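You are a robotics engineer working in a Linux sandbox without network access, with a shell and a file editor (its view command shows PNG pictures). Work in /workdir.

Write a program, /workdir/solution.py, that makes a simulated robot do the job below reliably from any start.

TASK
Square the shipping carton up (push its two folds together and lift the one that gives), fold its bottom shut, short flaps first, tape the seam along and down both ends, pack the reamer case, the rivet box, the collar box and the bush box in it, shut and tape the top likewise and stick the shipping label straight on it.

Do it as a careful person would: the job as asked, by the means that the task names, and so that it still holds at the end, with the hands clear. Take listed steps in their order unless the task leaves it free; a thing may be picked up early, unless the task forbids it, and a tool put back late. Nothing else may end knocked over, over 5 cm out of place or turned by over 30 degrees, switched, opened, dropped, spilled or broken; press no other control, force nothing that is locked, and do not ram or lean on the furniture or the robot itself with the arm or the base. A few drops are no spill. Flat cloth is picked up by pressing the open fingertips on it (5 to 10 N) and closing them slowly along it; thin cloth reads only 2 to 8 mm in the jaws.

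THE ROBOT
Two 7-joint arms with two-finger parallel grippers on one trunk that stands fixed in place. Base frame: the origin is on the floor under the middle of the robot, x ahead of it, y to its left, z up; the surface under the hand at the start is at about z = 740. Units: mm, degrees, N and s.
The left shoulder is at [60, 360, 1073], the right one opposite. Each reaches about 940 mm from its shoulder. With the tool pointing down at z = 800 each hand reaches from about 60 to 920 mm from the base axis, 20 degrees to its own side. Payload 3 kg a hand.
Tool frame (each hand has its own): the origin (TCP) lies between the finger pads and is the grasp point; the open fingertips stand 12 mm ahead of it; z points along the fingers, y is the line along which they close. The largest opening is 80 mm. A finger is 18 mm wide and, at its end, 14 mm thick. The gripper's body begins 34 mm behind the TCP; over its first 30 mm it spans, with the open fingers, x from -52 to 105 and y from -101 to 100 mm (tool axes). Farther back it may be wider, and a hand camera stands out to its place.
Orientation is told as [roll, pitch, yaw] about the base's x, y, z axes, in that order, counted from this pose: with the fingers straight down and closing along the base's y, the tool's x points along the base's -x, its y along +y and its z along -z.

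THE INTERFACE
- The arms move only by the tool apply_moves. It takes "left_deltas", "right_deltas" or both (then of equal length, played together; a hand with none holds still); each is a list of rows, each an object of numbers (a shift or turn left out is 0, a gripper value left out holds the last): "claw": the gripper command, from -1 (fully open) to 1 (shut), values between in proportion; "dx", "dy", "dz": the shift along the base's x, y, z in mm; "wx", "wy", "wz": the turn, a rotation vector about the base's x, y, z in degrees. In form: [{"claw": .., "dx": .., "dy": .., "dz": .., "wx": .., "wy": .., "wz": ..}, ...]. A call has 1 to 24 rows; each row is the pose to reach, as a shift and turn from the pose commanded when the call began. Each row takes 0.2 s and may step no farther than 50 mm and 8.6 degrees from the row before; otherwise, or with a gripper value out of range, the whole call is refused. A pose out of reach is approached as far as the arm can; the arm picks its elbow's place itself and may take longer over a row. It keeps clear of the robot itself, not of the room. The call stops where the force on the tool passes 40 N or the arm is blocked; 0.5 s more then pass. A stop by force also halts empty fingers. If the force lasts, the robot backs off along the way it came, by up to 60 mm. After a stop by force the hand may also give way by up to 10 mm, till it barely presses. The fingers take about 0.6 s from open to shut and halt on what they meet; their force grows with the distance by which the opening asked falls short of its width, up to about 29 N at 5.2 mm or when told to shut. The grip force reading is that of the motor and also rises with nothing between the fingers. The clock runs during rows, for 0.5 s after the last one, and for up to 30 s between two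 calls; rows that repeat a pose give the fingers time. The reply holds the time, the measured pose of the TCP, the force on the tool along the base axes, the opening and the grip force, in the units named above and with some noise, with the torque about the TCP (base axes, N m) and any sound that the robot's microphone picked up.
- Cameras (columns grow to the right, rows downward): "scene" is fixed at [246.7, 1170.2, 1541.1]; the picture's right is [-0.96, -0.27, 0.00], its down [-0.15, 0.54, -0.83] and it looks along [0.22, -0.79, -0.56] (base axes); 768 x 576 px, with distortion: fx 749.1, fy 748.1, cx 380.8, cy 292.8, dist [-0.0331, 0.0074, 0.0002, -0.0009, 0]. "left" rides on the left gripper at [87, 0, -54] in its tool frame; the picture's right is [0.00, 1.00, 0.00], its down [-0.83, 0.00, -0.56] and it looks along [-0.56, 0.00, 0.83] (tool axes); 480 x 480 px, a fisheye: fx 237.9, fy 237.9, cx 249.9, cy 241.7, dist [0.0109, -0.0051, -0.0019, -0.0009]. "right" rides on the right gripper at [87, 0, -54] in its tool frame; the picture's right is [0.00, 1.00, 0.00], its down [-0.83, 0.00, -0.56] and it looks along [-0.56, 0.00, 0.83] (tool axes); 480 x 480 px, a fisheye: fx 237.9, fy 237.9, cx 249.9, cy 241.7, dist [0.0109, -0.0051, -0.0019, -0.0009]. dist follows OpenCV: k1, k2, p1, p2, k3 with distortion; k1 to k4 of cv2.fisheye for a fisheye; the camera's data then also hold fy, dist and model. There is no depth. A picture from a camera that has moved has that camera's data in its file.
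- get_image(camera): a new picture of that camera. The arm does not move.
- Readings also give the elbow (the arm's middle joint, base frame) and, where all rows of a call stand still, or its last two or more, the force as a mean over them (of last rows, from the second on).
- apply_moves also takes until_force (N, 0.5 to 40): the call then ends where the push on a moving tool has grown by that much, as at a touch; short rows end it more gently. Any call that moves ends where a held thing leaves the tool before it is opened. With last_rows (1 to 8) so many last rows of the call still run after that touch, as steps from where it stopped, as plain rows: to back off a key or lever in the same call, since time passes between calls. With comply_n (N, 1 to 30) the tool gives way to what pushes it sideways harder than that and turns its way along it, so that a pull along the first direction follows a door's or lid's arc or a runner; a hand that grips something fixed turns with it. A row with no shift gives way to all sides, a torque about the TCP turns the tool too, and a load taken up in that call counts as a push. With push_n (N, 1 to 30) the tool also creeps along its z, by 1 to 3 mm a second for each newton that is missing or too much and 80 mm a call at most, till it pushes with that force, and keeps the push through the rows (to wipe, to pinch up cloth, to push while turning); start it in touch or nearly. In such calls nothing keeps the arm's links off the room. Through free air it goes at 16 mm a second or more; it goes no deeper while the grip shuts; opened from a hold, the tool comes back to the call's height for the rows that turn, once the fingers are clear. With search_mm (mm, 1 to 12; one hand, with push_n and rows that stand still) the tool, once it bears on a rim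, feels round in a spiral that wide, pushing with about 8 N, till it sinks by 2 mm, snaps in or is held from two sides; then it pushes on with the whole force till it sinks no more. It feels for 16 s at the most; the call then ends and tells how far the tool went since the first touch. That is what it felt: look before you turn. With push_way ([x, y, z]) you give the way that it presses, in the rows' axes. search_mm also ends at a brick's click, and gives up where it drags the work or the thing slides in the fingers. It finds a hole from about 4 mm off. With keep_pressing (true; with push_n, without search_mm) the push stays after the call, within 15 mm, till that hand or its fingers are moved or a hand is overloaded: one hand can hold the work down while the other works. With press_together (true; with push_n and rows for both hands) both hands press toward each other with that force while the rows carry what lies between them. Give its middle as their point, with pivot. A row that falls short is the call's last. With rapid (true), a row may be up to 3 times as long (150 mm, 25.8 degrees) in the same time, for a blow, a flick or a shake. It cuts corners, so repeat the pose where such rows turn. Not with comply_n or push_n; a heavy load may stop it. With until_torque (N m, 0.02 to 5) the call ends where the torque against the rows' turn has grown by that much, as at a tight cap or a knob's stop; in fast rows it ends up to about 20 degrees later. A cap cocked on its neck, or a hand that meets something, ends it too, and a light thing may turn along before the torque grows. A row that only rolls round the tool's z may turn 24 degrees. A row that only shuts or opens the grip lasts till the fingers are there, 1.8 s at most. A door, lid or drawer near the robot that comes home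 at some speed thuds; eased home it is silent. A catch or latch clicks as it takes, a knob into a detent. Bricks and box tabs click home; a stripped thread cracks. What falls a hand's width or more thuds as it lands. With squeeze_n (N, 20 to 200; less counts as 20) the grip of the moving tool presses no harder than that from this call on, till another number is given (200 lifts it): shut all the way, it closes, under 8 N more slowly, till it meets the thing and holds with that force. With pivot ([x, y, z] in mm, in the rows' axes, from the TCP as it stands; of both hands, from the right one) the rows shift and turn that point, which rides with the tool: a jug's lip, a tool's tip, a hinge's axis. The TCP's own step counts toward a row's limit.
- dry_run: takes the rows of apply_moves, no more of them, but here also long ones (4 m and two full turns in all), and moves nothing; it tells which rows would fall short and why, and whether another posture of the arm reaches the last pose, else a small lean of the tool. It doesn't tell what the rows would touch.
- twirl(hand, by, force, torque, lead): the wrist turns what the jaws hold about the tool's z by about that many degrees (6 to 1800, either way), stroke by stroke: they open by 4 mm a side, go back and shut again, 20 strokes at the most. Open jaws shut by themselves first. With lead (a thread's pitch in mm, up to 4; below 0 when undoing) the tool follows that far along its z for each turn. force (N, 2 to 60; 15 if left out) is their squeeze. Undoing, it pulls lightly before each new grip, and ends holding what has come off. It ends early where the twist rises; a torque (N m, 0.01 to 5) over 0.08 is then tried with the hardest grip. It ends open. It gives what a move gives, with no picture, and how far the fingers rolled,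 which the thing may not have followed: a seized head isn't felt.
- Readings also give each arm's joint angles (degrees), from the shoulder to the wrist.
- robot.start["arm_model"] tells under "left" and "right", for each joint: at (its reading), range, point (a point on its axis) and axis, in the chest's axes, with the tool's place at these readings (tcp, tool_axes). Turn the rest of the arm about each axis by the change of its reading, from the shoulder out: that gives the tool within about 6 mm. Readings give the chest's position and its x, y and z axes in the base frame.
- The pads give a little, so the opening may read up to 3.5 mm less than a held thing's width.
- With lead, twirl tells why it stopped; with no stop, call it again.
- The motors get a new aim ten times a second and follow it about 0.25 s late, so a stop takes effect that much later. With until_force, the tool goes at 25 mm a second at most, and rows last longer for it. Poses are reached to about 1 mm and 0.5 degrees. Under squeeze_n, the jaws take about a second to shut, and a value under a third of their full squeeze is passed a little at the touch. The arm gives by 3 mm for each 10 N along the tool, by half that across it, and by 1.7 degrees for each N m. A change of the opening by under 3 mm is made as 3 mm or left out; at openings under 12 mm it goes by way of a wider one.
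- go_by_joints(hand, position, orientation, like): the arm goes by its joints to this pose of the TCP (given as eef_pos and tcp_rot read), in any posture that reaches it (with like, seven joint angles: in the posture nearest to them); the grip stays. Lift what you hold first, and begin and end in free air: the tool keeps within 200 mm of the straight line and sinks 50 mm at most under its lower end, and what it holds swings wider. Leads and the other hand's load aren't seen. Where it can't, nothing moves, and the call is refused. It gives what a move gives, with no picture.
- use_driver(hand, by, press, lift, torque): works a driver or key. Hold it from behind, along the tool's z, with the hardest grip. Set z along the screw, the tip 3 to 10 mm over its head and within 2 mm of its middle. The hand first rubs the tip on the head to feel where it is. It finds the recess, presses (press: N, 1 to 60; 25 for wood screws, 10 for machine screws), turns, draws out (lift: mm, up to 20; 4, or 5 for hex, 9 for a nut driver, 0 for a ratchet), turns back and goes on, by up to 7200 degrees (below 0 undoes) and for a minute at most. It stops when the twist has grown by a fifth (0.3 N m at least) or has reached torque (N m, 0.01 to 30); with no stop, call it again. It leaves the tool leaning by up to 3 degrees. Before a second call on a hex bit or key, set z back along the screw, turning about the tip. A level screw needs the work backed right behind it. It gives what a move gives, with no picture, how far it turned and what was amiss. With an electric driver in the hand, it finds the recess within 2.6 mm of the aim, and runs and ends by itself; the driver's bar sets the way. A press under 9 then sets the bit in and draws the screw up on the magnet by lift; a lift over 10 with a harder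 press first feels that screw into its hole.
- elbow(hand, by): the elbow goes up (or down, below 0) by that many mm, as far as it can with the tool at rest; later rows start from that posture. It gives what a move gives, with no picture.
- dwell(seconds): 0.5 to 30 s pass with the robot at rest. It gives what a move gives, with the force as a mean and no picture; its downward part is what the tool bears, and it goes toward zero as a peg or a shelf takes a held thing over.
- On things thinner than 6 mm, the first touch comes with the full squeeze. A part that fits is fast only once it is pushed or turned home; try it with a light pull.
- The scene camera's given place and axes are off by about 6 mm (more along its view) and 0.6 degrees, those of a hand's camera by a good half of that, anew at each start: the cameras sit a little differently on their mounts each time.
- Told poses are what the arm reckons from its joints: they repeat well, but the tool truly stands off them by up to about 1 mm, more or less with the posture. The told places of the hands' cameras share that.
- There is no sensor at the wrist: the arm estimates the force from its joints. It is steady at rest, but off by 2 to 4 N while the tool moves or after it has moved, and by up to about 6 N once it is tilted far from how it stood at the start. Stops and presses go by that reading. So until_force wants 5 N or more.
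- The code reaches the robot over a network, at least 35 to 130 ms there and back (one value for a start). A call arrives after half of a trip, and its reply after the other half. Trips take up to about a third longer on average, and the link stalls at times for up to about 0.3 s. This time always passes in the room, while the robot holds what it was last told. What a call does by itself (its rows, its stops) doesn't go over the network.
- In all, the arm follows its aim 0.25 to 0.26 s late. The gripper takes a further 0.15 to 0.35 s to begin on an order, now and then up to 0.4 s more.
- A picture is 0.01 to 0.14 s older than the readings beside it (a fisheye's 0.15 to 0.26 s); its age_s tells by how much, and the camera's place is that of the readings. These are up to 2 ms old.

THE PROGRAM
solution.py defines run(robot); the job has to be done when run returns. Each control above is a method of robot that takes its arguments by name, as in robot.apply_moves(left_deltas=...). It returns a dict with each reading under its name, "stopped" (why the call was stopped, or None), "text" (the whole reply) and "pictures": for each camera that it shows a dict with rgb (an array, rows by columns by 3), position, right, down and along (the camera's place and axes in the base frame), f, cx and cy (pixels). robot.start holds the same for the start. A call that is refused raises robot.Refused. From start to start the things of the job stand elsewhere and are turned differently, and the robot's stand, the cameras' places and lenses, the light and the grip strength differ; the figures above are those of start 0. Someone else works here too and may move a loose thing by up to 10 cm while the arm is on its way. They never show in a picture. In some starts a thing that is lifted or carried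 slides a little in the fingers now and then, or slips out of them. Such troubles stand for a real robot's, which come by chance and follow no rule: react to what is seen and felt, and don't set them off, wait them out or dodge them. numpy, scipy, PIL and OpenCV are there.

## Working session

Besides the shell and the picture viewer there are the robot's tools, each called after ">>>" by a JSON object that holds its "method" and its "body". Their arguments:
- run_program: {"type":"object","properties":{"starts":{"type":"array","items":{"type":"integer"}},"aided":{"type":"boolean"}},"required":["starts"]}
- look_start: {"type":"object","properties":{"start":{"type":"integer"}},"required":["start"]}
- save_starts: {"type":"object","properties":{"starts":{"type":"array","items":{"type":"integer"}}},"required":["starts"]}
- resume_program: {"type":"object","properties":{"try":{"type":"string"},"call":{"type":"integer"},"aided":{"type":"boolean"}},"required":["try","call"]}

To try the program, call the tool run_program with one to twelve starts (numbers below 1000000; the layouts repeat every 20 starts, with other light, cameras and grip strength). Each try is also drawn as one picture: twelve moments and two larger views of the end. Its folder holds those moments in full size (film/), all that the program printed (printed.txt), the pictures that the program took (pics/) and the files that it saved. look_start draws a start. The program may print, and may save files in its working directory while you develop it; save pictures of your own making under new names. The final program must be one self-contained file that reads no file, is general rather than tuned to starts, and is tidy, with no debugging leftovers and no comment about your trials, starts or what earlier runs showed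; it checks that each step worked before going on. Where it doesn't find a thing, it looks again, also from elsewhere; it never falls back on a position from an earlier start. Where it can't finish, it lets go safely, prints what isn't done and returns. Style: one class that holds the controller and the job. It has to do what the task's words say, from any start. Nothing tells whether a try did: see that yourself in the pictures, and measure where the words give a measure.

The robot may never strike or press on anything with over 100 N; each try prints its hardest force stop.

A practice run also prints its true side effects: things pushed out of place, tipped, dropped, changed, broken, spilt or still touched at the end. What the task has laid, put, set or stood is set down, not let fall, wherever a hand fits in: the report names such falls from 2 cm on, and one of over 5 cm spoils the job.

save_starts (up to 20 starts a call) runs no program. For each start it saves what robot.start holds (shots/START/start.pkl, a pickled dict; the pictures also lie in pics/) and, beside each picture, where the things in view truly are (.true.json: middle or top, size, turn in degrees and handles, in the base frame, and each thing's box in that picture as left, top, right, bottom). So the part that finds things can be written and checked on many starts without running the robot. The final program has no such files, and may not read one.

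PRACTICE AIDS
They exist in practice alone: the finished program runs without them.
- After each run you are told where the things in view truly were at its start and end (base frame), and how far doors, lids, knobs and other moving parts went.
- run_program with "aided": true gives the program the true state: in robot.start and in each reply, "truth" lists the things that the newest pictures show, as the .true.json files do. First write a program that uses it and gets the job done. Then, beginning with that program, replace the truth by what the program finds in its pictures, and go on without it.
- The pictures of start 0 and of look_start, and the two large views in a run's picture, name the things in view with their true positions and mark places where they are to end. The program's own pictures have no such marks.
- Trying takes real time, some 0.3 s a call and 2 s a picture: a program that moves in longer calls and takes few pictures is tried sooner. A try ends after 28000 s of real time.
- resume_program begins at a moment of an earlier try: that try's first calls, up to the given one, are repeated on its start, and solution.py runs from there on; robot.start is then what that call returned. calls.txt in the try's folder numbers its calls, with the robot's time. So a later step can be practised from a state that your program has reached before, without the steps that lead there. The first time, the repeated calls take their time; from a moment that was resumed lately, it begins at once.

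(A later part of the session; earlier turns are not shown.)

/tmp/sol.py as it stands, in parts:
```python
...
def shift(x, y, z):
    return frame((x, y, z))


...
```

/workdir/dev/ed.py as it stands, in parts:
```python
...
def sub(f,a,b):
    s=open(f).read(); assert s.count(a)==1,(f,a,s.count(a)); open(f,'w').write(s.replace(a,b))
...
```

```bash
cd /workdir/dev; time python3 fuzz.py 6 2>&1 | tail -30; cat ../src/aid.py
```

```text
not run 1641 return
not run 1647 self.set_aside(name)
not run 1696 return self.label_place() @ leaning(rot(Z, 45) @ X, 35, (x, 0, height))
not run 1707 far, angle = apart(seen, self.label_place())
not run 1708 if not again or fit < 0.45 or far < 6 and angle < 1.6:
not run 1709 break
not run 1710 self.move(right=way[::-1], mm=8)
not run 1711 aim = self.label_place() @ np.linalg.inv(seen) @ aim
not run 1712 self.travel(left=self.on_label(38, 14) @ shift(0, 0, -90), opening=20)
not run 1713 self.move(left=self.on_label(38, 14), mm=15)
not run 1714 self.move(left=self.on_label(38, -8), mm=3, until_force=7)
not run 1715 self.move(left=shift(0, 0, -4) @ self.aim["left"], hold=2)
not run 1716 self.move(right=shift(0, 0, 4) @ self.aim["right"], opening=12, hold=3)
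not run 1717 self.move(right=self.at_edge(aim, 50, -60, 30), mm=3)
not run 1718 self.move(right=self.at_edge(aim, 50, -110, 100), mm=15)
not run 1719 self.stand_by(["right"], yaw=50)
not run 1722 self.travel(left=self.on_label(38, 15), height=900, opening=20)
not run 1723 for x in (38, 0, -36):
not run 1724 self.move(left=self.on_label(x, 15))
not run 1725 self.move(left=self.on_label(x, -8), mm=3, until_force=8)
not run 1726 self.move(left=self.on_label(x, 15))
not run 1727 self.travel(left=self.label_place() @ tool((0, 0, 140), -Z, Y), height=0, opening=80, hold
not run 1728 seen, fit = locate_label(self.look("left"), around(self.carton[:, 3], 80), 106, 0)
not run 1729 require(fit > 0.35 and abs(wrap(yaw_of(seen) - yaw_of(self.carton), 180)) < 6,
not run 1730 "the label does not lie straight on the carton")
not run 1741 self.one(hand, shift(0, 0, TABLE + 15 - self.aim[hand][2, 3]) @ self.aim[hand], mm=5, unti
not run 1780 raise
not run 1798 print("Not done: " + "; ".join(task for task, _ in plan[index:]))
not run 1799 return
not run 1800 print("The carton is packed, taped and labelled.")

import time
np.set_printoptions(precision=1,suppress=True,linewidth=200)
class Dev(Packer):
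    TRUTH=True
    def __init__(s,robot):
        s.f=open('log.txt','a'); s.n=0; s.T={}; s.note(robot.start); super().__init__(robot)
    def log(s,*a): print(*a,file=s.f,flush=True)
    def note(s,o):
        if o.get('truth'): s.fresh={t['name'].replace('shipping carton ',''):t for t in o['truth']}; s.T.update(s.fresh)
    def call(s,name,**kw):
        import sys
        o=super().call(name,**kw); s.n+=1; s.note(o); s.last=o
        f=sys._getframe(1)
        while f.f_code.co_name in('call','play','move','one','both','grip','travel','look','pic','release','carry'): f=f.f_back
        if 'left_eef_pos' in o and name!='get_image':
            hs=[h for h in HANDS if h+'_deltas' in kw or kw.get('hand')==h] or HANDS
            s.log(f"#{s.n} t={o['time_s']} {f.f_code.co_name}",*[f"{h[0].upper()} {np.round(o[h+'_eef_pos']).astype(int)} {np.round(o[h+'_tcp_rot']).astype(int)} F{np.round(o[h+'_ft_force']).astype(int)} M{o[h+'_torque']} o{o[h+'_opening']:.0f}{'g%.0f'%o[h+'_grip_force'] if o[h+'_grip_force']>5 else ''} Q{np.round(o[h+'_joint angles']).astype(int)}" for h in hs],o['stopped'] or '',
              *[f'{k}: {v}' for k,v in o.items() if not any(k.startswith(p) for p in('left_','right_','chest','time_s','stopped','text','truth','pictures','right joints','left joints'))])
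        return o
    def pic(s,c='scene'):
        o=s.call('get_image',camera=c); out=[]
        for t in o.get('truth') or []:
            n=t['name']
            if n=='shipping carton': out.insert(0,f"carton {t['centre']} yaw {t['yaw']} tilt {t['tilt']}")
            elif n=='shipping label' and t['centre'][2]!=815: out.insert(0,f"LABEL {t['centre']} yaw {t['yaw']} tilt {t['tilt']} z {t['foot_top_z']}")
            elif 'now' in t: out.append(''.join(w[0] for w in n.split()[2:]).replace('bbf','Bb').replace('btf','Bt').replace('bw','Bw')+f"={t['now']:.1f}")
        s.log(f'#{s.n} PIC',c,' '.join(sorted(out))); return o
    def tf(s,n,dz=0,dyaw=0,key='centre'):
        t=s.T[n]; p=t[key] if key=='centre' else t[key][0]
        return level(p[0],p[1],p[2]+dz,t['yaw']+dyaw)
    def restore(s):
        import pickle,base64; s.slant=0; s.__dict__.update(pickle.loads(base64.b64decode(STATE)))
    def save(s):
        import pickle
        pickle.dump({k:v for k,v in s.__dict__.items() if k in('mount','wood','boxes','sizes','gun','gun_home','label','carton','flaps','spot','slant','near_edge','left_edge','leaflet','tumbled','foot')},open(f'state_{s.n:04}.pkl','wb'))
    def look(s,*hands):
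        import pickle,sys
        V=[]
        for h in hands:
            v,=super().look(h); V.append(v); tag=getattr(s,'tag',None) or sys._getframe(1).f_code.co_name
            pickle.dump(dict(hand=h,tag=tag,picture=s.last['pictures'][h],truth=s.last.get('truth'),opening=s.opening(h),tool=s.pose(h),mount=s.mount[h],wood=s.wood[h],carton=s.carton,boxes=dict(s.boxes),gun=s.gun,label=s.label,n=s.n),open(f'v_{s.n:03}_{tag}_{h}.pkl','wb'))
        return V
    def snap(s,tag,*hands):
        s.tag=tag; s.look(*hands); s.tag=None
    def err(s,F,n,key='centre',d=0,per=360):
        r=f"{n} {F[:3,3]} {yaw_of(F):.1f} fit {s.fits}"
        if n in getattr(s,'fresh',{}):
            t=s.fresh[n]; p=t[key] if key=='centre' else t[key][0]; r+=f" err {F[:2,3]-p[:2]} {wrap(yaw_of(F)-t.get('yaw',0)-d,per):.1f} tilt {t.get('tilt')}"
        s.log('    SEEN',r)
    def seek(s,name,locate,*a):
        s.fits=[]
        def l(*b):
            r=locate(*b); s.fits.append(round(float(r[1]),2)); return r
        try: return super().seek(name,l,*a)
        except Trouble: s.log('    NOT FOUND',name,s.fits); raise
    def find_box(s,name,*a,**k): super().find_box(name,*a,**k); s.err(s.boxes[name],name,per=180)
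    def check_neighbours(s,name,v):
        b=dict(s.boxes); super().check_neighbours(name,v)
        for n in b:
            if b[n] is not s.boxes[n]: s.fits=f'nb moved {apart(b[n],s.boxes[n])[0]:.0f}'; s.err(s.boxes[n],n,per=180)
    def hover_gun(s):
        r=super().hover_gun(); s.fits=(GF[:],r); GF.clear(); s.err(s.gun,'red tape gun','handles'); return r
    def search_gun(s):
        try: super().search_gun()
        finally: s.fits=('SEARCH',GF[:],s.gun[:3,2].round(2).tolist()); GF.clear(); s.err(s.gun,'red tape gun','handles')
    def find_label(s,*a): super().find_label(*a); s.err(s.label,'shipping label',d=90)
    def find_flat(s,*a): super().find_flat(*a); s.err(s.carton,'shipping carton')
    def survey(s):
        super().survey(); s.log('    SURVEY spot',s.spot,'slant',round(s.slant),'edges',s.near_edge,s.left_edge,'leaflet',s.leaflet[:2,3])
    def find_carton(s,flaps):
        before=s.carton; s.fresh={}; s.T={k:v for k,v in s.T.items() if 'wall' not in k and 'flap' not in k and k!='shipping carton'}
        try: r=super().find_carton(flaps)
        finally: s.log('    CARTON',*[f"{p[:2,3]} yaw {math.degrees(math.atan2(-p[0,1],p[1,1])):.1f} moved {apart(p,before)[0]:.0f} flaps {fl.astype(int)} shear {sh:.0f} fit {fit:.2f};" for p,fl,sh,fit in LAST],s.truth_carton(LAST[-1][0]) if LAST else ''); LAST.clear()
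        if flaps==CLOSED: s.log('    TAPE',taped_share(r.views,s.carton))
        return r
    def truth_carton(s,p):
        T=s.T; r=''
        for a,b in (('shipping carton','back wall'),('left wall','right wall')):
            if a in T and b in T: r=f"err {p[:2,3]-(np.array(T[a]['centre'][:2])+T[b]['centre'][:2])/2}"; break
        return r+' '+' '.join(sorted(''.join(w[0] for w in n.split()).replace('bbf','Bb').replace('btf','Bt').replace('bw','Bw')+f"={t['now']:.0f}" for n,t in T.items() if 'now' in t and ('flap' in n or n=='left wall')))
    def gun_droop(s,l):
        r=super().gun_droop(l); t=s.T.get('red tape gun'); tr=None
        if t:
            inv=np.linalg.inv(s.pose('right')); h=place(inv,t['handles'][0]); c=place(inv,t['centre']); tr=np.degrees(np.arctan2(c[2]-h[2],h[0]-c[0])).round(1)
        s.log('    DROOP %.1f'%-gap(np.eye(4),r)[1][1],'true',tr); return r
    def feel_roller(s,t):
        r=super().feel_roller(t); s.log('    FEEL %.1f'%r); return r
    def release_gun(s,*a):
        s.pic('scene'); super().release_gun(*a)
    def drop_at(s,where):
        s.stand_by(yaw=50); s.hover_gun(); s.gun_home=s.gun
        s.grasp_gun(s.gun_grasp(s.gun,GUN_GRIP,-1),s.return_gun); way=s.gun_way(s.gun,GUN_GRIP)
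        g=lambda x,z,l,y=0:s.gun_pose(GUN_HOLD,x,y,z,l)
        there=[g(30,40-s.foot,10,-160),g(136,6,6,-130),g(132,6,6)]; back=[g(-20,105,10,-160),g(-100,120,15,-40),g(-150,110,25)]
        path=way[:where] if isinstance(where,int) else way+(there if where[0]=='t' else back)[:int(where[1])]
        s.move(right=path,mm=45,deg=8.4); s.release('right',58); s.call('dwell',seconds=2); s.pic('scene'); s.pic('right')
        s.log('DROPPED',where,s.T.get('red tape gun')); s.let_go()
    def drops(s,*W):
        for w in W:
            try: s.drop_at(w)
            except Trouble as e: s.log('EARLY',e); s.let_go()
            s.attempt(s.stow_gun,3); s.find_carton(s.flaps); s.log('RECOVERED',w)
    def drop_views(s,w):
        s.drop_at(w); s.tag='drop'
        for o in OUTLOOKS: s.look_over(*o)
        s.stand_by()
        for p in ((380,-120,1180,15,40),(620,-80,1180,15,90),(400,-330,1080,35,60),(600,-330,1080,35,110)):
            s.travel(right=eye(p[:3],*p[3:]),height=1040,hold=1); s.look('right')
        s.stand_by(yaw=50); s.pic('scene')
    def recover(s):
        s.gun_home=s.gun
        try: s.find_carton(s.flaps)
        except Trouble as e: s.log('EARLY',e)
        s.stand_by(yaw=50); s.attempt(s.stow_gun,3); s.find_carton(s.flaps); s.put_right(); s.log('RECOVERED'); s.pic('scene')
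    WATCH=False
    def move(s,left=None,right=None,**k):
        import sys; r=super().move(left,right,**k)
        if s.WATCH and left is not None and sys._getframe(1).f_code.co_name=='run_tape':
            s.call('get_image',camera='scene'); T=s.fresh; s.log('    WATCH',*[f"{n} {T[n]['centre'][:2]}" for n in T if n in('shipping carton','left wall','right wall','back wall')],T.get('shipping carton',{}).get('yaw'))
        return r
    def let_go(s):
        import sys; s.log('MISHAP',sys.exc_info()[1]); s.save(); s.pic('scene'); s.snap('mishap',*HANDS); super().let_go()
    def attempt(s,step,*a):
        s.log('STEP',getattr(step,'__name__',None) or step.args,f'#{s.n}'); s.save(); return super().attempt(step,*a)
LAST=[]; GF=[]
def noting(f):
    def g(*a):
        r=f(*a); GF.append(round(float(r[1]),2)); return r
    return g
locate_gun,locate_tilted_gun=noting(locate_gun),noting(locate_tilted_gun)
_lle=locate_label_end
def locate_label_end(v,e):
    r=_lle(v,e); print('    LABELEND',place(np.linalg.inv(e),r[0][:3,3]),round(wrap(yaw_of(r[0])-yaw_of(e)),1),round(r[1],2),file=open('log.txt','a')); return r
_locate_carton=locate_carton
def locate_carton(*a):
    r=_locate_carton(*a); LAST.append(r); return r
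def dev(job):
    def run(robot):
        s=Dev(robot)
        try: job(s)
        except Trouble as e:
            s.log('TROUBLE',e,s.now['text'][:0]); s.pic('scene'); s.pic('left'); s.pic('right')
        except Exception:
            import traceback; s.log(traceback.format_exc())
    return run
real	0m27.582s
user	0m27.577s
sys	0m0.064s
```

```bash
cd /workdir/dev; cat fuzz.py; python3 fuzz.py 3 2>&1 | grep -v "^not run" | head -40
```

```text
"""fake robot with random faults; reports exceptions and lines never run"""
import sys,glob,pickle,random,traceback,io,contextlib as cl,copy,numpy as np
src=''.join(open(f).read() for f in sorted(glob.glob('/workdir/src/p[1-4]*.py'))); G={}
open('/tmp/sol.py','w').write(src); code=compile(src,'/tmp/sol.py','exec'); exec(code,G); globals().update({k:v for k,v in G.items() if not k.startswith('__')})
D=pickle.load(open('/workdir/dev/scenes.pkl','rb')); hit=set()
mon=sys.monitoring; mon.use_tool_id(1,'c')
def line(c,n):
    if c.co_filename=='/tmp/sol.py': hit.add(n)
    return mon.DISABLE
mon.register_callback(1,mon.events.LINE,line); mon.set_events(1,mon.events.LINE)
class Refused(Exception): pass
class Robot:
    Refused=Refused
    def __init__(s,p):
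        s.p=p; s.T={'left':frame((412,342,1057),DOWN),'right':frame((588,13,1084),DOWN)}; s.o={h:80. for h in HANDS}; s.n=0; s.start=s.reply(); s.f=0
    def reply(s,stopped=None):
        s.n+=1; r=dict(stopped=stopped,text='',heard=random.choice(['','snap']),pictures={h:None for h in HANDS})
        for h in HANDS:
            r.update({h+'_eef_pos':s.T[h][:3,3].tolist(),h+'_tcp_rot':Rotation.from_matrix(s.T[h][:3,:3]@DOWN).as_euler('xyz',degrees=True).tolist(),h+'_opening':s.o[h],h+'_grip_force':0,h+'_torque':[0,0,0],
              h+'_ft_force':[0,(s.n%3)*9*SIDE[h]*(1 if random.random()<.9 else -1) if 0 else 0,0],h+'_joint angles':[0,0,random.choice([0,50]),0,0,0,0],h+'_elbow':[0,0,random.choice([1300,1380])]})
        if getattr(s,'pinch',0): r['left_ft_force']=[0,9,0]; r['right_ft_force']=[0,-9,0]
        return r
    def apply_moves(s,until_force=None,**k):
        f=sys._getframe(1); names=[]
        while f: names.append(f.f_code.co_name); L=f.f_locals if f.f_code.co_name in('pick','tip_over') else locals().get('L'); f=f.f_back
        s.pinch='tip_over' in names and 'free' in L and random.random()>s.p
        import json; json.dumps(k)
        for h in HANDS:
            rows=k.get(h+'_deltas')
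            if not rows: continue
            assert 1<=len(rows)<=24; last=np.zeros(6)
            for r in rows:
                v=np.array([r[a] for a in('dx','dy','dz','wx','wy','wz')]); assert np.isfinite(v).all()
                assert np.linalg.norm(v[:3]-last[:3])<=50.001 and apart(frame(axes=rot(last[3:],1)),frame(axes=rot(v[3:],1)))[1]<=8.601,(names,v,last); last=v; assert -1<=r.get('claw',0)<=1
            s.T[h]=frame(s.T[h][:3,3]+v[:3],rot(v[3:],1)@s.T[h][:3,:3])
            if 'claw' in r:
                s.o[h]=40*(1-r['claw'])
                if s.o[h]==0 and random.random()>s.p: s.o[h]=L['grasp'].span if 'pick' in names else (54 if 'tip_gun' in names else 22) if 'grasp_gun' in names else 0
        if random.random()<s.p/12:
            if random.random()<.5: s.o={h:0 for h in HANDS}
            return s.reply('stopped in row 1: the held thing left the tool; x')
        if until_force and (any(n in names for n in('feel_roller','drag','lower'))!=(random.random()<s.p/2)): return s.reply('the force changed by as much as was asked; x')
        return s.reply()
    def get_image(s,camera): return s.reply()
    def dwell(s,seconds): return s.reply()
    def elbow(s,hand,by): float(by); return s.reply()
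    def go_by_joints(s,hand,position,orientation,like):
        if random.random()<s.p: raise Refused('no')
        s.T[hand]=frame(position,Rotation.from_euler('xyz',orientation,degrees=True).as_matrix()@DOWN); return s.reply()
def trial(k,p):
    d=copy.deepcopy(D[k]); R=Robot(p); s=Packer(R); bad=lambda q=1:random.random()<p*q
    jog=lambda T,q=1:level(*(T[:2,3]+np.random.uniform(-70,70,2)),T[2,3],yaw_of(T)+random.uniform(-30,30)) if bad(q) else T
    G['make_view']=lambda *a:SimpleNamespace(told=np.eye(4),colours=np.zeros(3)); G['wood_colour']=lambda v:0; G['classify']=lambda c:0
    G['true_mounts']=lambda v:{h:np.eye(4) for h in HANDS}; G['table_edges']=lambda *a:(d['near_edge'],d['left_edge'])
    fit=lambda:0.1 if bad() else .8
    G['locate_leaflet']=lambda *a:(d['leaflet'],fit()); G['locate_flat']=lambda *a:(jog(d['carton'] if s.carton is None else s.carton),fit())
    def box(v,name,w,size,taken):
        T=jog(s.boxes.get(name,d['boxes'][name]),.5); return level(*T[:2,3],TABLE+size[2],yaw_of(T)),fit()*(1 if size==BOXES[name] else random.uniform(0,1.5))
    def gun(*a):
        T=d['gun'] if s.gun is None else s.gun
        if 'tape gun' in s.tumbled and bad(3): T=level(random.uniform(350,650),random.uniform(-450,-150),769,random.uniform(-180,180))@turn(X,random.choice([0,180]))
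        return jog(T,.5),fit()
    def tilted(*a):
        T=level(random.uniform(350,650),random.uniform(-450,-150),769,random.uniform(-180,180))@turn(X,random.choice([0,180,90,-80]))
        return T,fit()
    G['locate_tilted_gun']=tilted
    def label(v,w,h=75,f=.3):
        if h!=75: return s.carton,fit()
        return (d['label'],fit()) if w[1]-w[0]>50 else (d['label'],.9-fit())
    G.update(locate_box=box,locate_gun=gun,locate_label=label,held_at=lambda *a:(random.choice([20,-30]) if bad() else GUN_GRIP,40+random.random()),taped_share=lambda *a:1-bad(),seen_inside=lambda *a:400*bad(3),
      locate_carton=lambda v,g,foot,e,*a:(g@shift(30,0,0) if bad() else g,np.array(e,float)+40*bad(.5),0.,fit()))
    out=io.StringIO()
    with cl.redirect_stdout(out): s.work()
    return R.n,out.getvalue().splitlines()
if __name__=='__main__':
    n=int(sys.argv[1]); seen=set(); done=0
    for i in range(n):
        random.seed(i); np.random.seed(i)
        try: c,o=trial(i%20,0 if i==0 else random.choice([.03,.08,.15])); done+=o[-1].startswith('The carton'); i or print(c,o); seen|={l for l in o if 'Error' in l}
        except Exception:
            t=traceback.format_exc()
            if t[-120:] not in seen: seen.add(t[-120:]); print(i,t[-900:])
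    print('done',done,'of',n,[x for x in seen if x.startswith('Trouble')])
    def lines(c):
        yield from(l for _,_,l in c.co_lines() if l and l!=c.co_firstlineno)
        for k in c.co_consts:
            if hasattr(k,'co_lines'): yield from lines(k)
    L=src.split('\n'); a=next(i for i,l in enumerate(L) if l.startswith('class Packer'))
    cls=next(k for k in code.co_consts if getattr(k,'co_name','')=='Packer')
    for l in sorted({l for k in cls.co_consts if hasattr(k,'co_lines') for l in lines(k)}-hit): print('not run',l,L[l-1].strip()[:90])
0 t(step)
    ~~~~~~~~~~~~^^^^^^
  File "/tmp/sol.py", line 1775, in attempt
    return step()
  File "/tmp/sol.py", line 1735, in stick_label
    self.lay_label()
    ~~~~~~~~~~~~~~^^
  File "/tmp/sol.py", line 1706, in lay_label
    seen, fit = locate_label_end(*self.look("right"), self.label_place())
                ~~~~~~~~~~~~~~~~^^^^^^^^^^^^^^^^^^^^^^^^^^^^^^^^^^^^^^^^^
  File "/tmp/sol.py", line 454, in locate_label_end
    white = chart([view], ["white"], [expected[2, 3] - TABLE], widened(window, 80), 1)
  File "/tmp/sol.py", line 241, in chart
    image = np.minimum(sum(view.kinds[kind] for kind in kinds), 1) - 0.5
                       ~~~^^^^^^^^^^^^^^^^^^^^^^^^^^^^^^^^^^^^
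  File "/tmp/sol.py", line 241, in <genexpr>
    image = np.minimum(sum(view.kinds[kind] for kind in kinds), 1) - 0.5
                           ~~~~~~~~~~^^^^^^
TypeError: 'int' object is not subscriptable

done 0 of 3 []
```

```bash
cd /workdir/dev; cat ed.py; python3 - <<'E'
from ed import *
sub('/workdir/dev/fuzz.py',"    G['locate_tilted_gun']=tilted\n","    G['locate_tilted_gun']=tilted; G['locate_label_end']=lambda v,e:(e@shift(0,12,0) if bad(3) else e,fit())\n")
E
python3 fuzz.py 8 2>&1 | tail -40; cat ../src/p1_see.py
```

```text
import os
os.chdir('/workdir/src')
def sub(f,a,b):
    s=open(f).read(); assert s.count(a)==1,(f,a,s.count(a)); open(f,'w').write(s.replace(a,b))
def cut(f,a,b,new):
    s=open(f).read(); i=s.index(a); j=s.index(b,i) if b else len(s); open(f,'w').write(s[:i]+new+s[j:])
H,S,M,V,P,A='p1_head.py','p1_see.py','p2_motion.py','p3_vision.py','p4_job.py','aid.py'
not run 1176 return False
not run 1379 return False
not run 1381 return False
not run 1382 raise Trouble("the tape gun does not stay in one place")
not run 1448 hold, height = shift(GUN_ROLL[0], 0, 30) @ turn(X, 45) @ tool((0, 0, 35), -Z, way * X), se
not run 1449 goal = self.open_place([hold, shift(0, 0, height + 30) @ hold])
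not run 1450 down = goal @ hold
not run 1452 def put_down():
not run 1453 self.travel(right=shift(0, 0, height + 30) @ down, height=0, mm=40, deg=8)
not run 1454 self.move(right=shift(0, 0, 60) @ down, mm=25)
not run 1455 self.move(right=shift(0, 0, -5) @ down, mm=5, until_force=7)
not run 1456 self.release("right", 30)
not run 1457 self.move(right=[self.aim["right"] @ shift(0, 0, -70), shift(0, 0, 170) @ down], mm=10)
not run 1458 self.gun = goal
not run 1460 self.grasp_gun(pose, put_down, 54)
not run 1461 self.move(right=[pose @ shift(0, 0, -40), shift(0, 0, height) @ pose @ shift(0, 0, -40)], 
not run 1462 put_down()
not run 1468 middle = level(*place(gun, GUN_ROLL), math.degrees(math.atan2(-gun[0, 2], gun[1, 2])))
not run 1469 slope = np.clip(math.degrees(math.atan(-gun[2, 0] / (gun[:3, 0] @ middle[:3, 0]))), -40, 4
not run 1470 for way, pitch in itertools.product((-1, 1), (slope, slope - 15, slope + 15)):
not run 1471 pose = middle @ turn(Y, pitch) @ tool((0, 0, 35), -Z, way * X)
not run 1472 room = self.gun_room(descent(pose))
not run 1473 options.append((min(room, 6) - abs(pitch) / 20, room, functools.partial(self.tip_gun, pose
not run 1483 top = place(self.gun, GUN_ROLL) + np.interp(abs(self.gun[2, 2]), (0.6, 1), (55, 32)) * Z
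not run 1484 others = [self.fixtures()[3], rectangle(self.leaflet, 10, 200, -215, 215), rectangle(self.
not run 1485 step, poses = self.plan_drag("right", "tape gun", top, place(self.gun, GUN_OUTLINE), other
not run 1486 lambda step: self.best_gun_grip(step @ self.gun)[0])
not run 1487 self.travel(right=shift(0, 0, 100) @ poses[-1], height=1040, opening=20)
not run 1488 self.drag("right", "tape gun", poses, 20)
not run 1489 self.gun = step @ self.gun
not run 1503 self.drag_gun()
not run 1504 raise Trouble("the tape gun could not be put back")
not run 1595 break
not run 1617 self.stand_by(yaw=50)
not run 1618 self.stow_gun()
not run 1619 self.find_carton(FOLDED)
not run 1640 del self.boxes[name]
not run 1641 return
not run 1647 self.set_aside(name)
not run 1741 self.one(hand, shift(0, 0, TABLE + 15 - self.aim[hand][2, 3]) @ self.aim[hand], mm=5, unti


# -------------------------------------------------------------------- pictures

def fisheye(lens, local):
    """Pixels of points given in a camera's frame."""
    off_axis = np.hypot(local[..., 0], local[..., 1]) + 1e-9
    angle = np.arctan2(off_axis, local[..., 2])
    bent = angle * np.polyval([*lens["dist"][::-1], 1], np.minimum(angle, 1.2) ** 2) / off_axis
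    return local[..., :2] * bent[..., None] * (lens["f"], lens["fy"]) + (lens["cx"], lens["cy"])


def pixels(view, points):
    return fisheye(view.lens, (np.asarray(points, float) - view.pose[:3, 3]) @ view.pose[:3, :3])


def read(image, where):
    """Values of an image at pixels of any shape; zero outside it."""
    flat = np.asarray(where, np.float32).reshape(-1, 2)
    padded = np.resize(flat, (len(flat) // 512 + 1, 512, 2))
    values = cv2.remap(image, padded, None, cv2.INTER_LINEAR).reshape(-1, *image.shape[2:])
    return values[:len(flat)].reshape(*np.shape(where)[:-1], *image.shape[2:])


def ground(x0, x1, y0, y1, step, z=TABLE):
    """Grid of points on a level plane; rows go along x, columns along y."""
    x, y = np.meshgrid(np.arange(x0, x1, step), np.arange(y0, y1, step), indexing="ij")
    return np.stack([x, y, np.full(x.shape, z)], -1).astype(float)


def ramp(values, low, high):
    return np.clip((values - low) / (high - low), 0, 1)


def unhidden(lens, shape, opening):
    """One where a hand's camera sees the room, zero on the hand itself and outside the lens."""
    rows, columns = np.indices(shape)
    across = columns - shape[1] / 2
    mask = (np.hypot(columns - lens["cx"], rows - lens["cy"]) < 256) & (rows < 394 - across ** 2 / 950)
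    mask = mask.astype(np.float32)
    for side in (-1, 1):
        finger = [(x, side * (opening / 2 + y), z) for x in (-13, 13)
                  for y, z in ((-2, 14), (15, 14), (-2, -36), (36 - opening / 6, -36), (22, -6))]
        outline = fisheye(lens, place(np.linalg.inv(CAMERA), finger))
        cv2.fillConvexPoly(mask, cv2.convexHull(np.round(outline).astype(np.int32)), 0)
    return mask


def make_view(picture, opening):
    """A hand camera's picture with its pose and its log colours: red/green, green/blue, brightness."""
    told = frame(picture["position"], np.stack([picture[axis] for axis in ("right", "down", "along")], 1))
    lens = {key: picture[key] for key in ("f", "fy", "cx", "cy", "dist")}
    red, green, blue = np.log(picture["rgb"].astype(np.float32) + 4).transpose(2, 0, 1)
    return SimpleNamespace(told=told, pose=told, lens=lens, seen=unhidden(lens, red.shape, opening), slopes={},
                           colours=np.dstack([red - green, green - blue, (red + green + blue) / 3]))


def wood_colour(view):
    """Colour of the table in a view from above; the card on it is a little greener."""
    colours = read(view.colours, pixels(view, ground(380, 620, -450, 450, 5))).reshape(-1, 3)
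    colours = colours[(np.abs(colours[:, :2] - (0.22, 0.3)) < 0.2).all(1)]
    redness = colours[:, 0] - 0.6 * colours[:, 1]
    return np.median(colours[redness > np.percentile(redness, 40)], 0)


def classify(colours):
    """Maps from 0 to 1 of what the pixels show, given their colours relative to the table's."""
    u, v, light = colours.transpose(2, 0, 1)
    cool, red = ramp(-u - v, 0.18, 0.38), ramp(u - v, 0.3, 0.5)
    blue, green = ramp(-v, 0.38, 0.5), np.minimum(ramp(-u, 0.25, 0.4), ramp(v, -0.2, -0.1))
    orange = np.minimum(ramp(u, 0.12, 0.26), ramp(v, 0.03, 0.15))
    thing, pale = np.maximum.reduce([cool, red, orange]), cool * (1 - np.maximum(blue, green))
    greener = cv2.GaussianBlur(0.6 * v - u, (0, 0), 1)
    return {"thing": thing, "red": red, "blue": blue, "green": green, "orange": orange, "pale": pale,
            "white": pale * ramp(light, -0.6, 0), "dark": ramp(-light, 0.5, 1),
            "card": (1 - thing) * ramp(greener, 0.006, 0.03), "wood": (1 - thing) * ramp(-greener, -0.03, -0.006)}


def lookup(values, window, step):
    return lambda points: read(values, (points[..., ::-1] - (window[2], window[0])) / step)


def chart(views, kinds, heights, window, step=2.0, closed=1):
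    """Map over the table: +0.5 where the views show one of the kinds at all heights, -0.5 where not."""
    grid = ground(*window, step)
    total = weight = 1e-6
    for view in views:
        image = np.minimum(sum(view.kinds[kind] for kind in kinds), 1) - 0.5
        image = cv2.morphologyEx(image, cv2.MORPH_CLOSE, np.ones((closed, closed)))
        where = [pixels(view, grid + height * Z) for height in heights]
        share = (np.min([read(view.seen, spots) for spots in where], 0)
                 * (300 / np.linalg.norm(grid - view.pose[:3, 3], axis=2)) ** 4)
        total = total + share * np.min([read(image, spots) for spots in where], 0)
        weight = weight + share
    return lookup(cv2.GaussianBlur((total / (weight + 1e-3)).astype(np.float32), (0, 0), 1.2), window, step)


def covered(outlines, window, step=3.0):
    """Map over the table that is one inside the outlines."""
    values = np.zeros(ground(*window, step).shape[:2], np.float32)
    for outline in outlines:
        cv2.fillConvexPoly(values, np.int32((outline[:, 1::-1] - (window[2], window[0])) / step + 0.5), 1)
    return lookup(values, window, step)


def laid(trials, points):
    """Points of a pattern, laid out at each trial of x, y and yaw."""
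    pattern = np.asarray(points, float).view(complex)[:, 0]
    spots = (trials[:, :1] + 1j * trials[:, 1:2]) + np.exp(1j * np.radians(trials[:, 2:3])) * pattern
    return spots[..., None].view(float)


def border(x0, x1, y0, y1, grown=0.0, spacing=12):
    """Points along the sides of a rectangle, moved outward by grown."""
    xs, ys = (np.linspace(a + 4, b - 4, round((b - a) / spacing) + 1) for a, b in ((x0, x1), (y0, y1)))
    return np.array([(x, y) for x in xs for y in (y0 - grown, y1 + grown)]
                    + [(x, y) for y in ys for x in (x0 - grown, x1 + grown)])


def circle(x, y, radius):
    return np.array([(x + radius * cos(angle), y + radius * sin(angle)) for angle in range(0, 360, 15)])


def search(score, start, reach, step, rounds=4):
    """The best trial and its score on a grid round start, refined in rounds."""
    best, reach, step = (np.array(values, float) for values in (start, reach, step))
    for _ in range(rounds):
        axes = [middle + size * np.arange(-count, count + 1)
                for middle, size, count in zip(best, step, np.ceil(reach / step - 1e-6))]
        trials = np.stack(np.meshgrid(*axes), -1).reshape(-1, len(best))
        scores = np.concatenate([score(part) for part in np.array_split(trials, len(trials) // 2000 + 1)])
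        best, reach, step = trials[scores.argmax()], 1.2 * step * (reach > 0), step / 2.5
    return best, scores.max()


def match(terms, window, yaw, yaw_reach, step=5, yaw_step=10, rounds=4):
    """Best x, y, yaw in a window for terms of weight, chart and pattern, and the score there."""
    def score(trials):
        return sum(weight * values(laid(trials, pattern)).mean(1) for weight, values, pattern in terms)

    x0, x1, y0, y1 = window
    return search(score, ((x0 + x1) / 2, (y0 + y1) / 2, yaw), ((x1 - x0) / 2, (y1 - y0) / 2, yaw_reach),
                  (step, step, yaw_step), rounds)


def around(point, reach):
    return np.array([point[0] - reach, point[0] + reach, point[1] - reach, point[1] + reach])


def widened(window, margin):
    return np.add(window, (-margin, margin, -margin, margin))


def features(view):
    """Rays to the marks that a view shows on the table, their looks and whether they lie on wood."""
    grid = ground(200, 950, -650, 650, 1.25, TABLE + 10)
    where = pixels(view, grid)
    grey = read(view.colours[..., 2], where)
    grey = 128 + 220 * (cv2.GaussianBlur(grey, (0, 0), 0.8) - cv2.GaussianBlur(grey, (0, 0), 12))
    usable = (read(view.seen, where) > 0.99) & (np.linalg.norm(grid - view.pose[:3, 3], axis=2) < 750)
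    keys, looks = cv2.SIFT_create(2500, contrastThreshold=0.01).detectAndCompute(
        np.clip(grey, 0, 255).astype(np.uint8), cv2.erode(usable.astype(np.uint8), np.ones((9, 9))))
    spots = np.array([key.pt for key in keys])
    rays = (read(grid.astype(np.float32), spots) - view.pose[:3, 3]) @ view.pose[:3, :3]
    wood = read(cv2.blur(read(view.kinds["wood"], where), (21, 21)), spots) > 0.8
    return rays / np.linalg.norm(rays, axis=1, keepdims=True), looks, wood


def meet(first, first_rays, second, second_rays):
    """By how many pixels the rays from two camera poses miss each other, and at what height."""
    a, b = first_rays @ first[:3, :3].T, second_rays @ second[:3, :3].T
    normal, base = np.cross(a, b), second[:3, 3] - first[:3, 3]
    size = np.linalg.norm(normal, axis=1) + 1e-9
    along_a, along_b = ((np.cross(base, ray) * normal).sum(1) / size ** 2 for ray in (b, a))
    return 240 * (normal @ base) / size / np.hypot(along_a, along_b), first[2, 3] + along_a * a[:, 2]


def true_mounts(views):
    """Small corrections of the cameras' told poses that make their views agree with each other."""
    pairs = []
    for (one, marks), (other, others) in itertools.combinations([(view, features(view)) for view in views], 2):
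        a, b = np.array([(best.queryIdx, best.trainIdx) for best, second
                         in cv2.BFMatcher().knnMatch(marks[1], others[1], 2)
                         if best.distance < 0.85 * second.distance], int).reshape(-1, 2).T
        miss, height = meet(one.told, marks[0][a], other.told, others[0][b])
        fits = (np.abs(miss) < 8) & (np.abs(height - TABLE - 35) < 65)
        pairs.append((one, marks[0][a[fits]], other, others[0][b[fits]], marks[2][a[fits]]))

    def mounts(values):
        return {hand: frame(3 * part[:3], rot(part[3:], 0.35)) for hand, part in zip(HANDS, values.reshape(2, 6))}

    def misfit(values):
        mount, parts = mounts(values), [1.5 * values]
        for one, rays, other, others, wood in pairs:
            miss, height = meet(one.told @ mount[one.hand], rays, other.told @ mount[other.hand], others)
            parts += [miss, 0.25 * (height[wood] - TABLE)]
        return np.concatenate(parts)

    values = np.zeros(12)
    for scale in (2, 0.8, 0.4):
        values = least_squares(misfit, values, loss="cauchy", f_scale=scale).x
    return mounts(values)


def locate_box(views, name, window, size, taken):
    """Pose of the top of a box that lies with the given size, and how well it fits, up to 1."""
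    length, width, height = size
    outline, colour = (-length / 2, length / 2, -width / 2, width / 2), COLOURS[name]
    area, heights = widened(window, 80), (1, height)
    step = 3 if window[1] - window[0] > 300 else 1.5
    own, thing = (chart(views, kinds, heights, area, step, 5) for kinds in ({"pale", colour}, ["thing"]))
    edge, core = border(*outline, -3), border(*outline, -10, 20)
    terms = [(0.6, own, edge), (0.4, own, core), (-1, thing, border(*outline, 3)), (-1, covered(taken, area), core)]
    if colour != "pale":
        terms.append((0.3, chart(views, [colour], heights[1:], area, step), edge))
    (x, y, yaw), score = match(terms, window, 0, 85)
    return level(x, y, TABLE + height, yaw), score


def locate_gun(views, window):
    """Pose of the tape gun and how well it fits. Turned over, it shows its side plate instead of its hub."""
    area = widened(window, 250)
    handle, low_handle, hub = (chart(views, ["red"], heights, area) for heights in ((22, 36), (14, 28), (58,)))
    plate = chart(views, ["pale"], [57], area)
    right_way = [(0.5, handle, border(-60, 60, -11, 11, -3)), (-0.5, handle, border(-60, 60, -11, 11, 3)),
                 (0.5, hub, circle(*GUN_ROLL[:2], 33)), (-0.5, hub, circle(*GUN_ROLL[:2], 41))]
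    turned_over = [(0.5, low_handle, border(-60, 35, -11, 11, -3)), (-0.5, low_handle, border(-60, 35, -11, 11, 3)),
                   *((0.5 * side, plate, rim(PLATE + side * PLATE_EDGE)) for side in (1, -1))]
    found = []
    for terms, height, roll in ((right_way, 29, 0), (turned_over, 21, 180)):
        (x, y, yaw), score = match(terms, window, 0, 178, 7, 5, 5)
        found.append((level(x, y, TABLE + height, yaw) @ turn(X, roll), score))
    return max(found, key=lambda option: option[1])


def locate_tilted_gun(views, window):
    """Pose of the tape gun however it has come to rest on the table, and how well it fits."""
    def ring(radius, z):
        return np.insert(circle(*GUN_ROLL[:2], radius)[::3], 2, z, 1)

    axis = np.outer(np.arange(-54, 31, 14), X)
    beside = np.concatenate([axis[::2] + off for off in (24 * Y, -24 * Y, 32 * Z, -32 * Z)] + [np.outer((-70, -80), X)])
    plates = {side: np.insert(rim((PLATE + 2 * side * PLATE_EDGE) * (1, -1), 2), 2, -29, 1) for side in (1, -1)}
    terms = [(1, "red", axis, 0), (-0.7, "red", beside, 0), (1, "orange", ring(46, 0), 0),
             (1, "red", ring(28, 29), 1), (-1, "red", ring(47, 29), 1),
             (0.5, "pale", plates[1], -1), (-0.5, "pale", plates[-1], -1)]  # the last figure tells which side shows it
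    hull = np.concatenate([ring(55, 29), ring(55, -29), [(-60, 0, 0), (245, -44, 25), (245, -44, -25)]])

    def score(origins, axes):
        total = 0
        for view, (weight, kind, pattern, side) in itertools.product(views, terms):
            where = pixels(view, origins[:, None] + np.einsum("nij,kj->nki", axes, pattern))
            facing = ramp(side * ((view.pose[:3, 3] - origins) * axes[:, :, 2]).sum(1), 30, 80) if side else 1
            total += weight * facing * (read(view.kinds[kind], where) * read(view.seen, where)).mean(1)
        return total / len(views) - np.abs(origins[:, 2] + (axes[:, 2] @ hull.T).min(1) - TABLE) / 100

    space = np.concatenate([ground(*window, 10, TABLE + height).reshape(-1, 3) for height in range(15, 260, 10)])
    redness = sum(read(view.kinds["red"] * view.seen, pixels(view, space)) for view in views)
    chance = np.random.default_rng(0)
    origins = np.repeat(space[np.argsort(-redness)[:500]], 60, 0)
    axes = Rotation.random(len(origins), random_state=chance).as_matrix()
    for spread in np.geomspace(14, 1.5, 14):
        best = np.repeat(np.argsort(-score(origins, axes))[:round(spread ** 2)], round(4000 / spread ** 2))
        steps = chance.normal(0, spread, (len(best), 6)) * chance.random((len(best), 1))
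        origins = origins[best] + steps[:, :3]
        axes = axes[best] @ Rotation.from_rotvec(steps[:, 3:] * (5, 1, 1), degrees=True).as_matrix()
    scores = score(origins, axes)
    return frame(origins[scores.argmax()], axes[scores.argmax()]), scores.max()


def held_at(view, hand_pose):
    """Where along its handle the fingers hold the gun, and how far the handle lies from their camera.

    The handle's end comes into view if it has slid, and it looks the wider the nearer it is.
    """
    def red(points):
        return read(view.kinds["red"], pixels(view, place(hand_pose, points)))

    camera = place(np.linalg.inv(hand_pose), view.pose[:3, 3])
    band = red(camera + ground(-0.25, 0.26, -0.8, 0.8, 0.005, 1)) > 0.9
    width = sum(np.cumsum(half - 0.3, 1).argmax(1) + 1 for half in (band[:, 160:], band[:, 159::-1])) * 0.005
    xs = np.arange(103)
    back = np.array([[(x, y, 13 * np.sign(87 - x)) for y in (-6, 0, 6)] for x in xs])
    bare = (red(back).max(1) < 0.3) & (pixels(view, place(hand_pose, back[:, 1]))[:, 1] > 3)
    return xs[bare][0] - 62 if bare.any() else GUN_GRIP, 22 / max(0.2, np.percentile(width, (35, 45, 55, 65)).mean())


def locate_label(views, window, height=75, feeder=0.3):
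    """Pose of the label at a height; on its feeder, x points away from the end that stands out."""
    area = widened(window, 110)
    white, dark = (chart(views, [kind], [height], area, 1.5) for kind in ("white", "dark"))
    terms = [(0.8, white, border(-57, 57, -38, 38, -3)), (-0.8, white, border(-57, 57, -38, 38, 3)),
             (feeder, dark, border(-33, 85, -60, 60, -7))]
    (x, y, yaw), score = match(terms, window, 0, 80, 5, 8)
    return level(x, y, TABLE + height, yaw), score


def locate_label_end(view, expected):
    """Pose of a label that is still held by one end, from the part that lies on the carton."""
    window = around(expected[:, 3], 36)
    white = chart([view], ["white"], [expected[2, 3] - TABLE], widened(window, 80), 1)
    inner, outer = (border(-10, 57, -38, 38, grown, 6) for grown in (-2.5, 2.5))
    terms = [(0.8, white, inner[inner[:, 0] > -7]), (-0.8, white, outer[outer[:, 0] > -7])]
    (x, y, yaw), score = match(terms, window, yaw_of(expected), 36, 3, 4)
    return level(x, y, expected[2, 3], yaw), score


def locate_flat(views, window):
    """Pose of the flat carton; the dark slots between its flaps tell which way round it lies."""
    area = widened(window, 230)
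    card, dark = chart(views, ["card"], [7], area, 2.5), chart(views, ["dark"], [10], area, 2.5)
    terms = [(0.5 * side, card, border(-180, 180, -126, 126, -side * grown, 25)) for side in (-1, 1) for grown in (4, 12)]
    (x, y, yaw), score = match(terms, window, -90, 88, 10, 5, 5)
    slots = [(x, y) for x in range(-34, -25, 2) for y in range(-120, 121, 8) if abs(y) > 58]
    yaw += 180 * dark(laid(np.array([(x, y, yaw), (x, y, yaw + 180)]), slots)).mean(1).argmax()
    return level(x, y, TABLE, yaw) @ shift(-75, 0, 0), score


def locate_leaflet(views, window):
    """Middle of the line on which the leaning leaflet stands."""
    base, face = (chart(views, ["thing"], [height], widened(window, 260), 3) for height in (0, 40))
    along, ends = np.linspace(-200, 200, 21), np.array([-1, 1])
    terms = [(0.6, base, [(5, y) for y in along]), (-0.6, base, [(-5, y) for y in along]),
             (0.2, face, [(29, y) for y in 204 * ends]), (-0.2, face, [(22, y) for y in 217 * ends]),
             (0.2, base, [(6, y) for y in 204 * ends]), (-0.2, base, [(4, y) for y in 217 * ends])]
    (x, y, yaw), score = match(terms, window, 0, 24, 6, 2)
    return level(x, y, TABLE, yaw), score


def table_edges(views, leaflet):
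    """The x of the table's near edge and the y of its left edge."""
    grid = ground(120, leaflet[0, 3] - 30, -400, 750, 4)
    top = chart(views, ["thing"], [0], (100, 900, -420, 770), 4)(grid[..., :2]) < 0
    near = np.argmax(np.cumsum(0.5 - top[:, :180].mean(1))) + 1
    left = np.argmax(np.cumsum(top[near:].mean(0) - 0.5))
    return grid[near, 0, 0], grid[0, left, 1]


def eye(point, tilt, yaw):
    """Tool pose with the camera at point, tilted from straight down toward the direction yaw."""
    axes = rot(Z, yaw) @ rot(Y, 34 - tilt) @ DOWN
    return frame(np.asarray(point, float) - axes @ CAMERA[:3, 3], axes)


def carton_panels(foot, flaps, shear=0.0):
    """Corners of the four walls, down to foot, and of their upper flaps, folded in by the given angles."""
    walls, leaves = [], []
    for (outward, distance, half, hinge), angle in zip(WALLS, flaps):
        across, top = np.cross(Z, outward), distance * outward + hinge * Z
        low, tip = distance * outward + foot * Z, top + 75 * (cos(angle) * Z - sin(angle) * outward)
        walls.append([top - half * across, low - half * across, low + half * across, top + half * across])
        leaves.append([end + side * (half - 3) * across for end, side in ((top, -1), (tip, -1), (tip, 1), (top, 1))])
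    panels = np.array(walls + leaves)
    panels[..., 0] += panels[..., 1] * sin(shear)
    return panels


def in_sight(camera, points, panels):
    """Which points no panel hides from a camera."""
    rays = points - camera
    hidden = np.zeros(len(points), bool)
    for first, second, _, last in panels:
        normal = np.cross(second - first, last - first)
        share = ((first - camera) @ normal) / (rays @ normal + 1e-9)
        within = (camera + share[:, None] * rays - first) @ np.linalg.pinv([second - first, last - first])
        hidden |= ((np.abs(within - 0.5) < 0.5).all(1) & (share > 0)
                   & ((1 - share) * np.linalg.norm(rays, axis=1) > 9))
    return ~hidden


def edge_points(panels, spacing):
    """Points along the free edges of panels, and the direction of the edge at each."""
    points, ways = [], []
    for start, end in zip(panels[:, :3].reshape(-1, 3), panels[:, 1:].reshape(-1, 3)):
        length = np.linalg.norm(end - start)
        count = max(2, round(length / spacing))
        points.append(start + np.outer((np.arange(count) + 0.5) / count, end - start))
        ways.append(np.tile((end - start) / length, (count, 1)))
    return np.concatenate(points), np.concatenate(ways)


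def slopes(view, blur):
    """Steps in colour and brightness across the columns and the rows of a view."""
    image = cv2.GaussianBlur(view.colours * np.float32((2, 2, 1)), (0, 0), blur) * (blur / 3.2)
    return [cv2.Sobel(image, cv2.CV_32F, *order) * view.seen[..., None] for order in ((1, 0), (0, 1))]


def edge_score(views, blur, panels, chosen, spacing=12):
    """Function that tells how well edges show in the views, for trials that shift and turn the panels."""
    points, ways = edge_points(panels[chosen], spacing)
    middle, parts = panels[:4].mean((0, 1)), []
    for view in views:
        shown = in_sight(view.pose[:3, 3], points, panels) & (read(view.seen, pixels(view, points)) > 0.5)
        along = pixels(view, points[shown] + ways[shown]) - pixels(view, points[shown])
        if blur not in view.slopes:
            view.slopes[blur] = slopes(view, blur)
        parts.append((view, points[shown] - middle * (1, 1, 0), along / np.linalg.norm(along, axis=1, keepdims=True)))

    def score(trials):
        total = 0
        for view, spots, along in parts:
            level_part = laid(trials + (*middle[:2], 0), np.ascontiguousarray(spots[:, :2]))
            where = pixels(view, np.dstack([level_part, np.broadcast_to(spots[:, 2], level_part.shape[:2])]))
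            right, down = (read(image, where) for image in view.slopes[blur])
            across = np.linalg.norm(right * along[:, 1:] - down * along[:, :1], axis=2)
            lengthwise = np.linalg.norm(right * along[:, :1] + down * along[:, 1:], axis=2)
            strength = np.maximum(across - lengthwise, 0)
            total = total + (strength / (strength + 0.2)).sum(1)
        return total / (sum(len(spots) for _, spots, _ in parts) + 10)

    return score


def locate_carton(views, guess, foot, expected, reach=110):
    """Pose, flap angles and shear of the squared carton, and how well its edges show."""
    pose, flaps, shear, still = guess, np.array(expected, float), 0.0, np.zeros((1, 3))

    def score(blur, chosen=slice(None), spacing=12):
        return edge_score(views, blur, place(pose, carton_panels(foot, flaps, shear)), chosen, spacing)

    for blur, far, turned, step in ((3, reach, 4 + reach / 5, 7), (1.5, 8, 3, 2), (0.8, 3, 1.5, 1)):
        (x, y, yaw), fit = search(score(blur, spacing=8 * blur), (0, 0, 0), (far, far, turned), (step, step, step / 2), 3)
        pose = frame(pose[:3, 3] + (x, y, 0), rot(Z, yaw) @ pose[:3, :3])
        if blur < 1:
            break
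        for index in range(4):
            options = expected[index] + np.arange(-24, 25, 3) if blur > 2 else np.arange(-90, 93, 2)
            scores = []
            for flaps[index] in options:
                scores.append(score(blur, [4 + index])(still)[0])
            flaps[index] = options[np.argmax(scores - 0.2 * ramp(np.abs(options - expected[index]), 10, 35))]
        options = shear + np.arange(-4, 5) * blur / 1.5
        scores = []
        for shear in options:
            scores.append(score(blur)(still)[0])
        shear = options[np.argmax(scores)]
    return pose, flaps, shear, fit


def taped_share(views, carton):
    """Least share of tape seen on the near and far half of the seam and down each end."""
    def taped(view, strip):
        points = place(carton, [[(x, y, z) for y in (-62, -50, -12, -4, 4, 12, 50, 62)] for x, z in strip])
        warmth = read(view.colours, pixels(view, points)) @ (1, 1, 0)
        return np.median(warmth[:, 2:6], 1) - np.median(warmth[:, [0, 1, 6, 7]], 1) > 0.08

    shares = []
    for end in (1, -1):
        facing = max(views, key=lambda view: end * place(np.linalg.inv(carton), view.pose[:3, 3])[0])
        shares.append(taped(facing, [(end * 108, z) for z in range(8, 45, 6)]).mean())
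        shares.append(np.any([taped(view, [(end * x, 53) for x in range(5, 100, 10)]) for view in views], 0).mean())
    return min(shares)


def seen_inside(view, carton, name):
    """Area in square millimetres that shows a box's colour within the carton's walls."""
    points = place(carton, ground(-100, 101, -70, 71, 2, 20).reshape(-1, 3))
    return 4 * read(view.kinds[COLOURS[name]] * view.seen, pixels(view, points)).sum()
```

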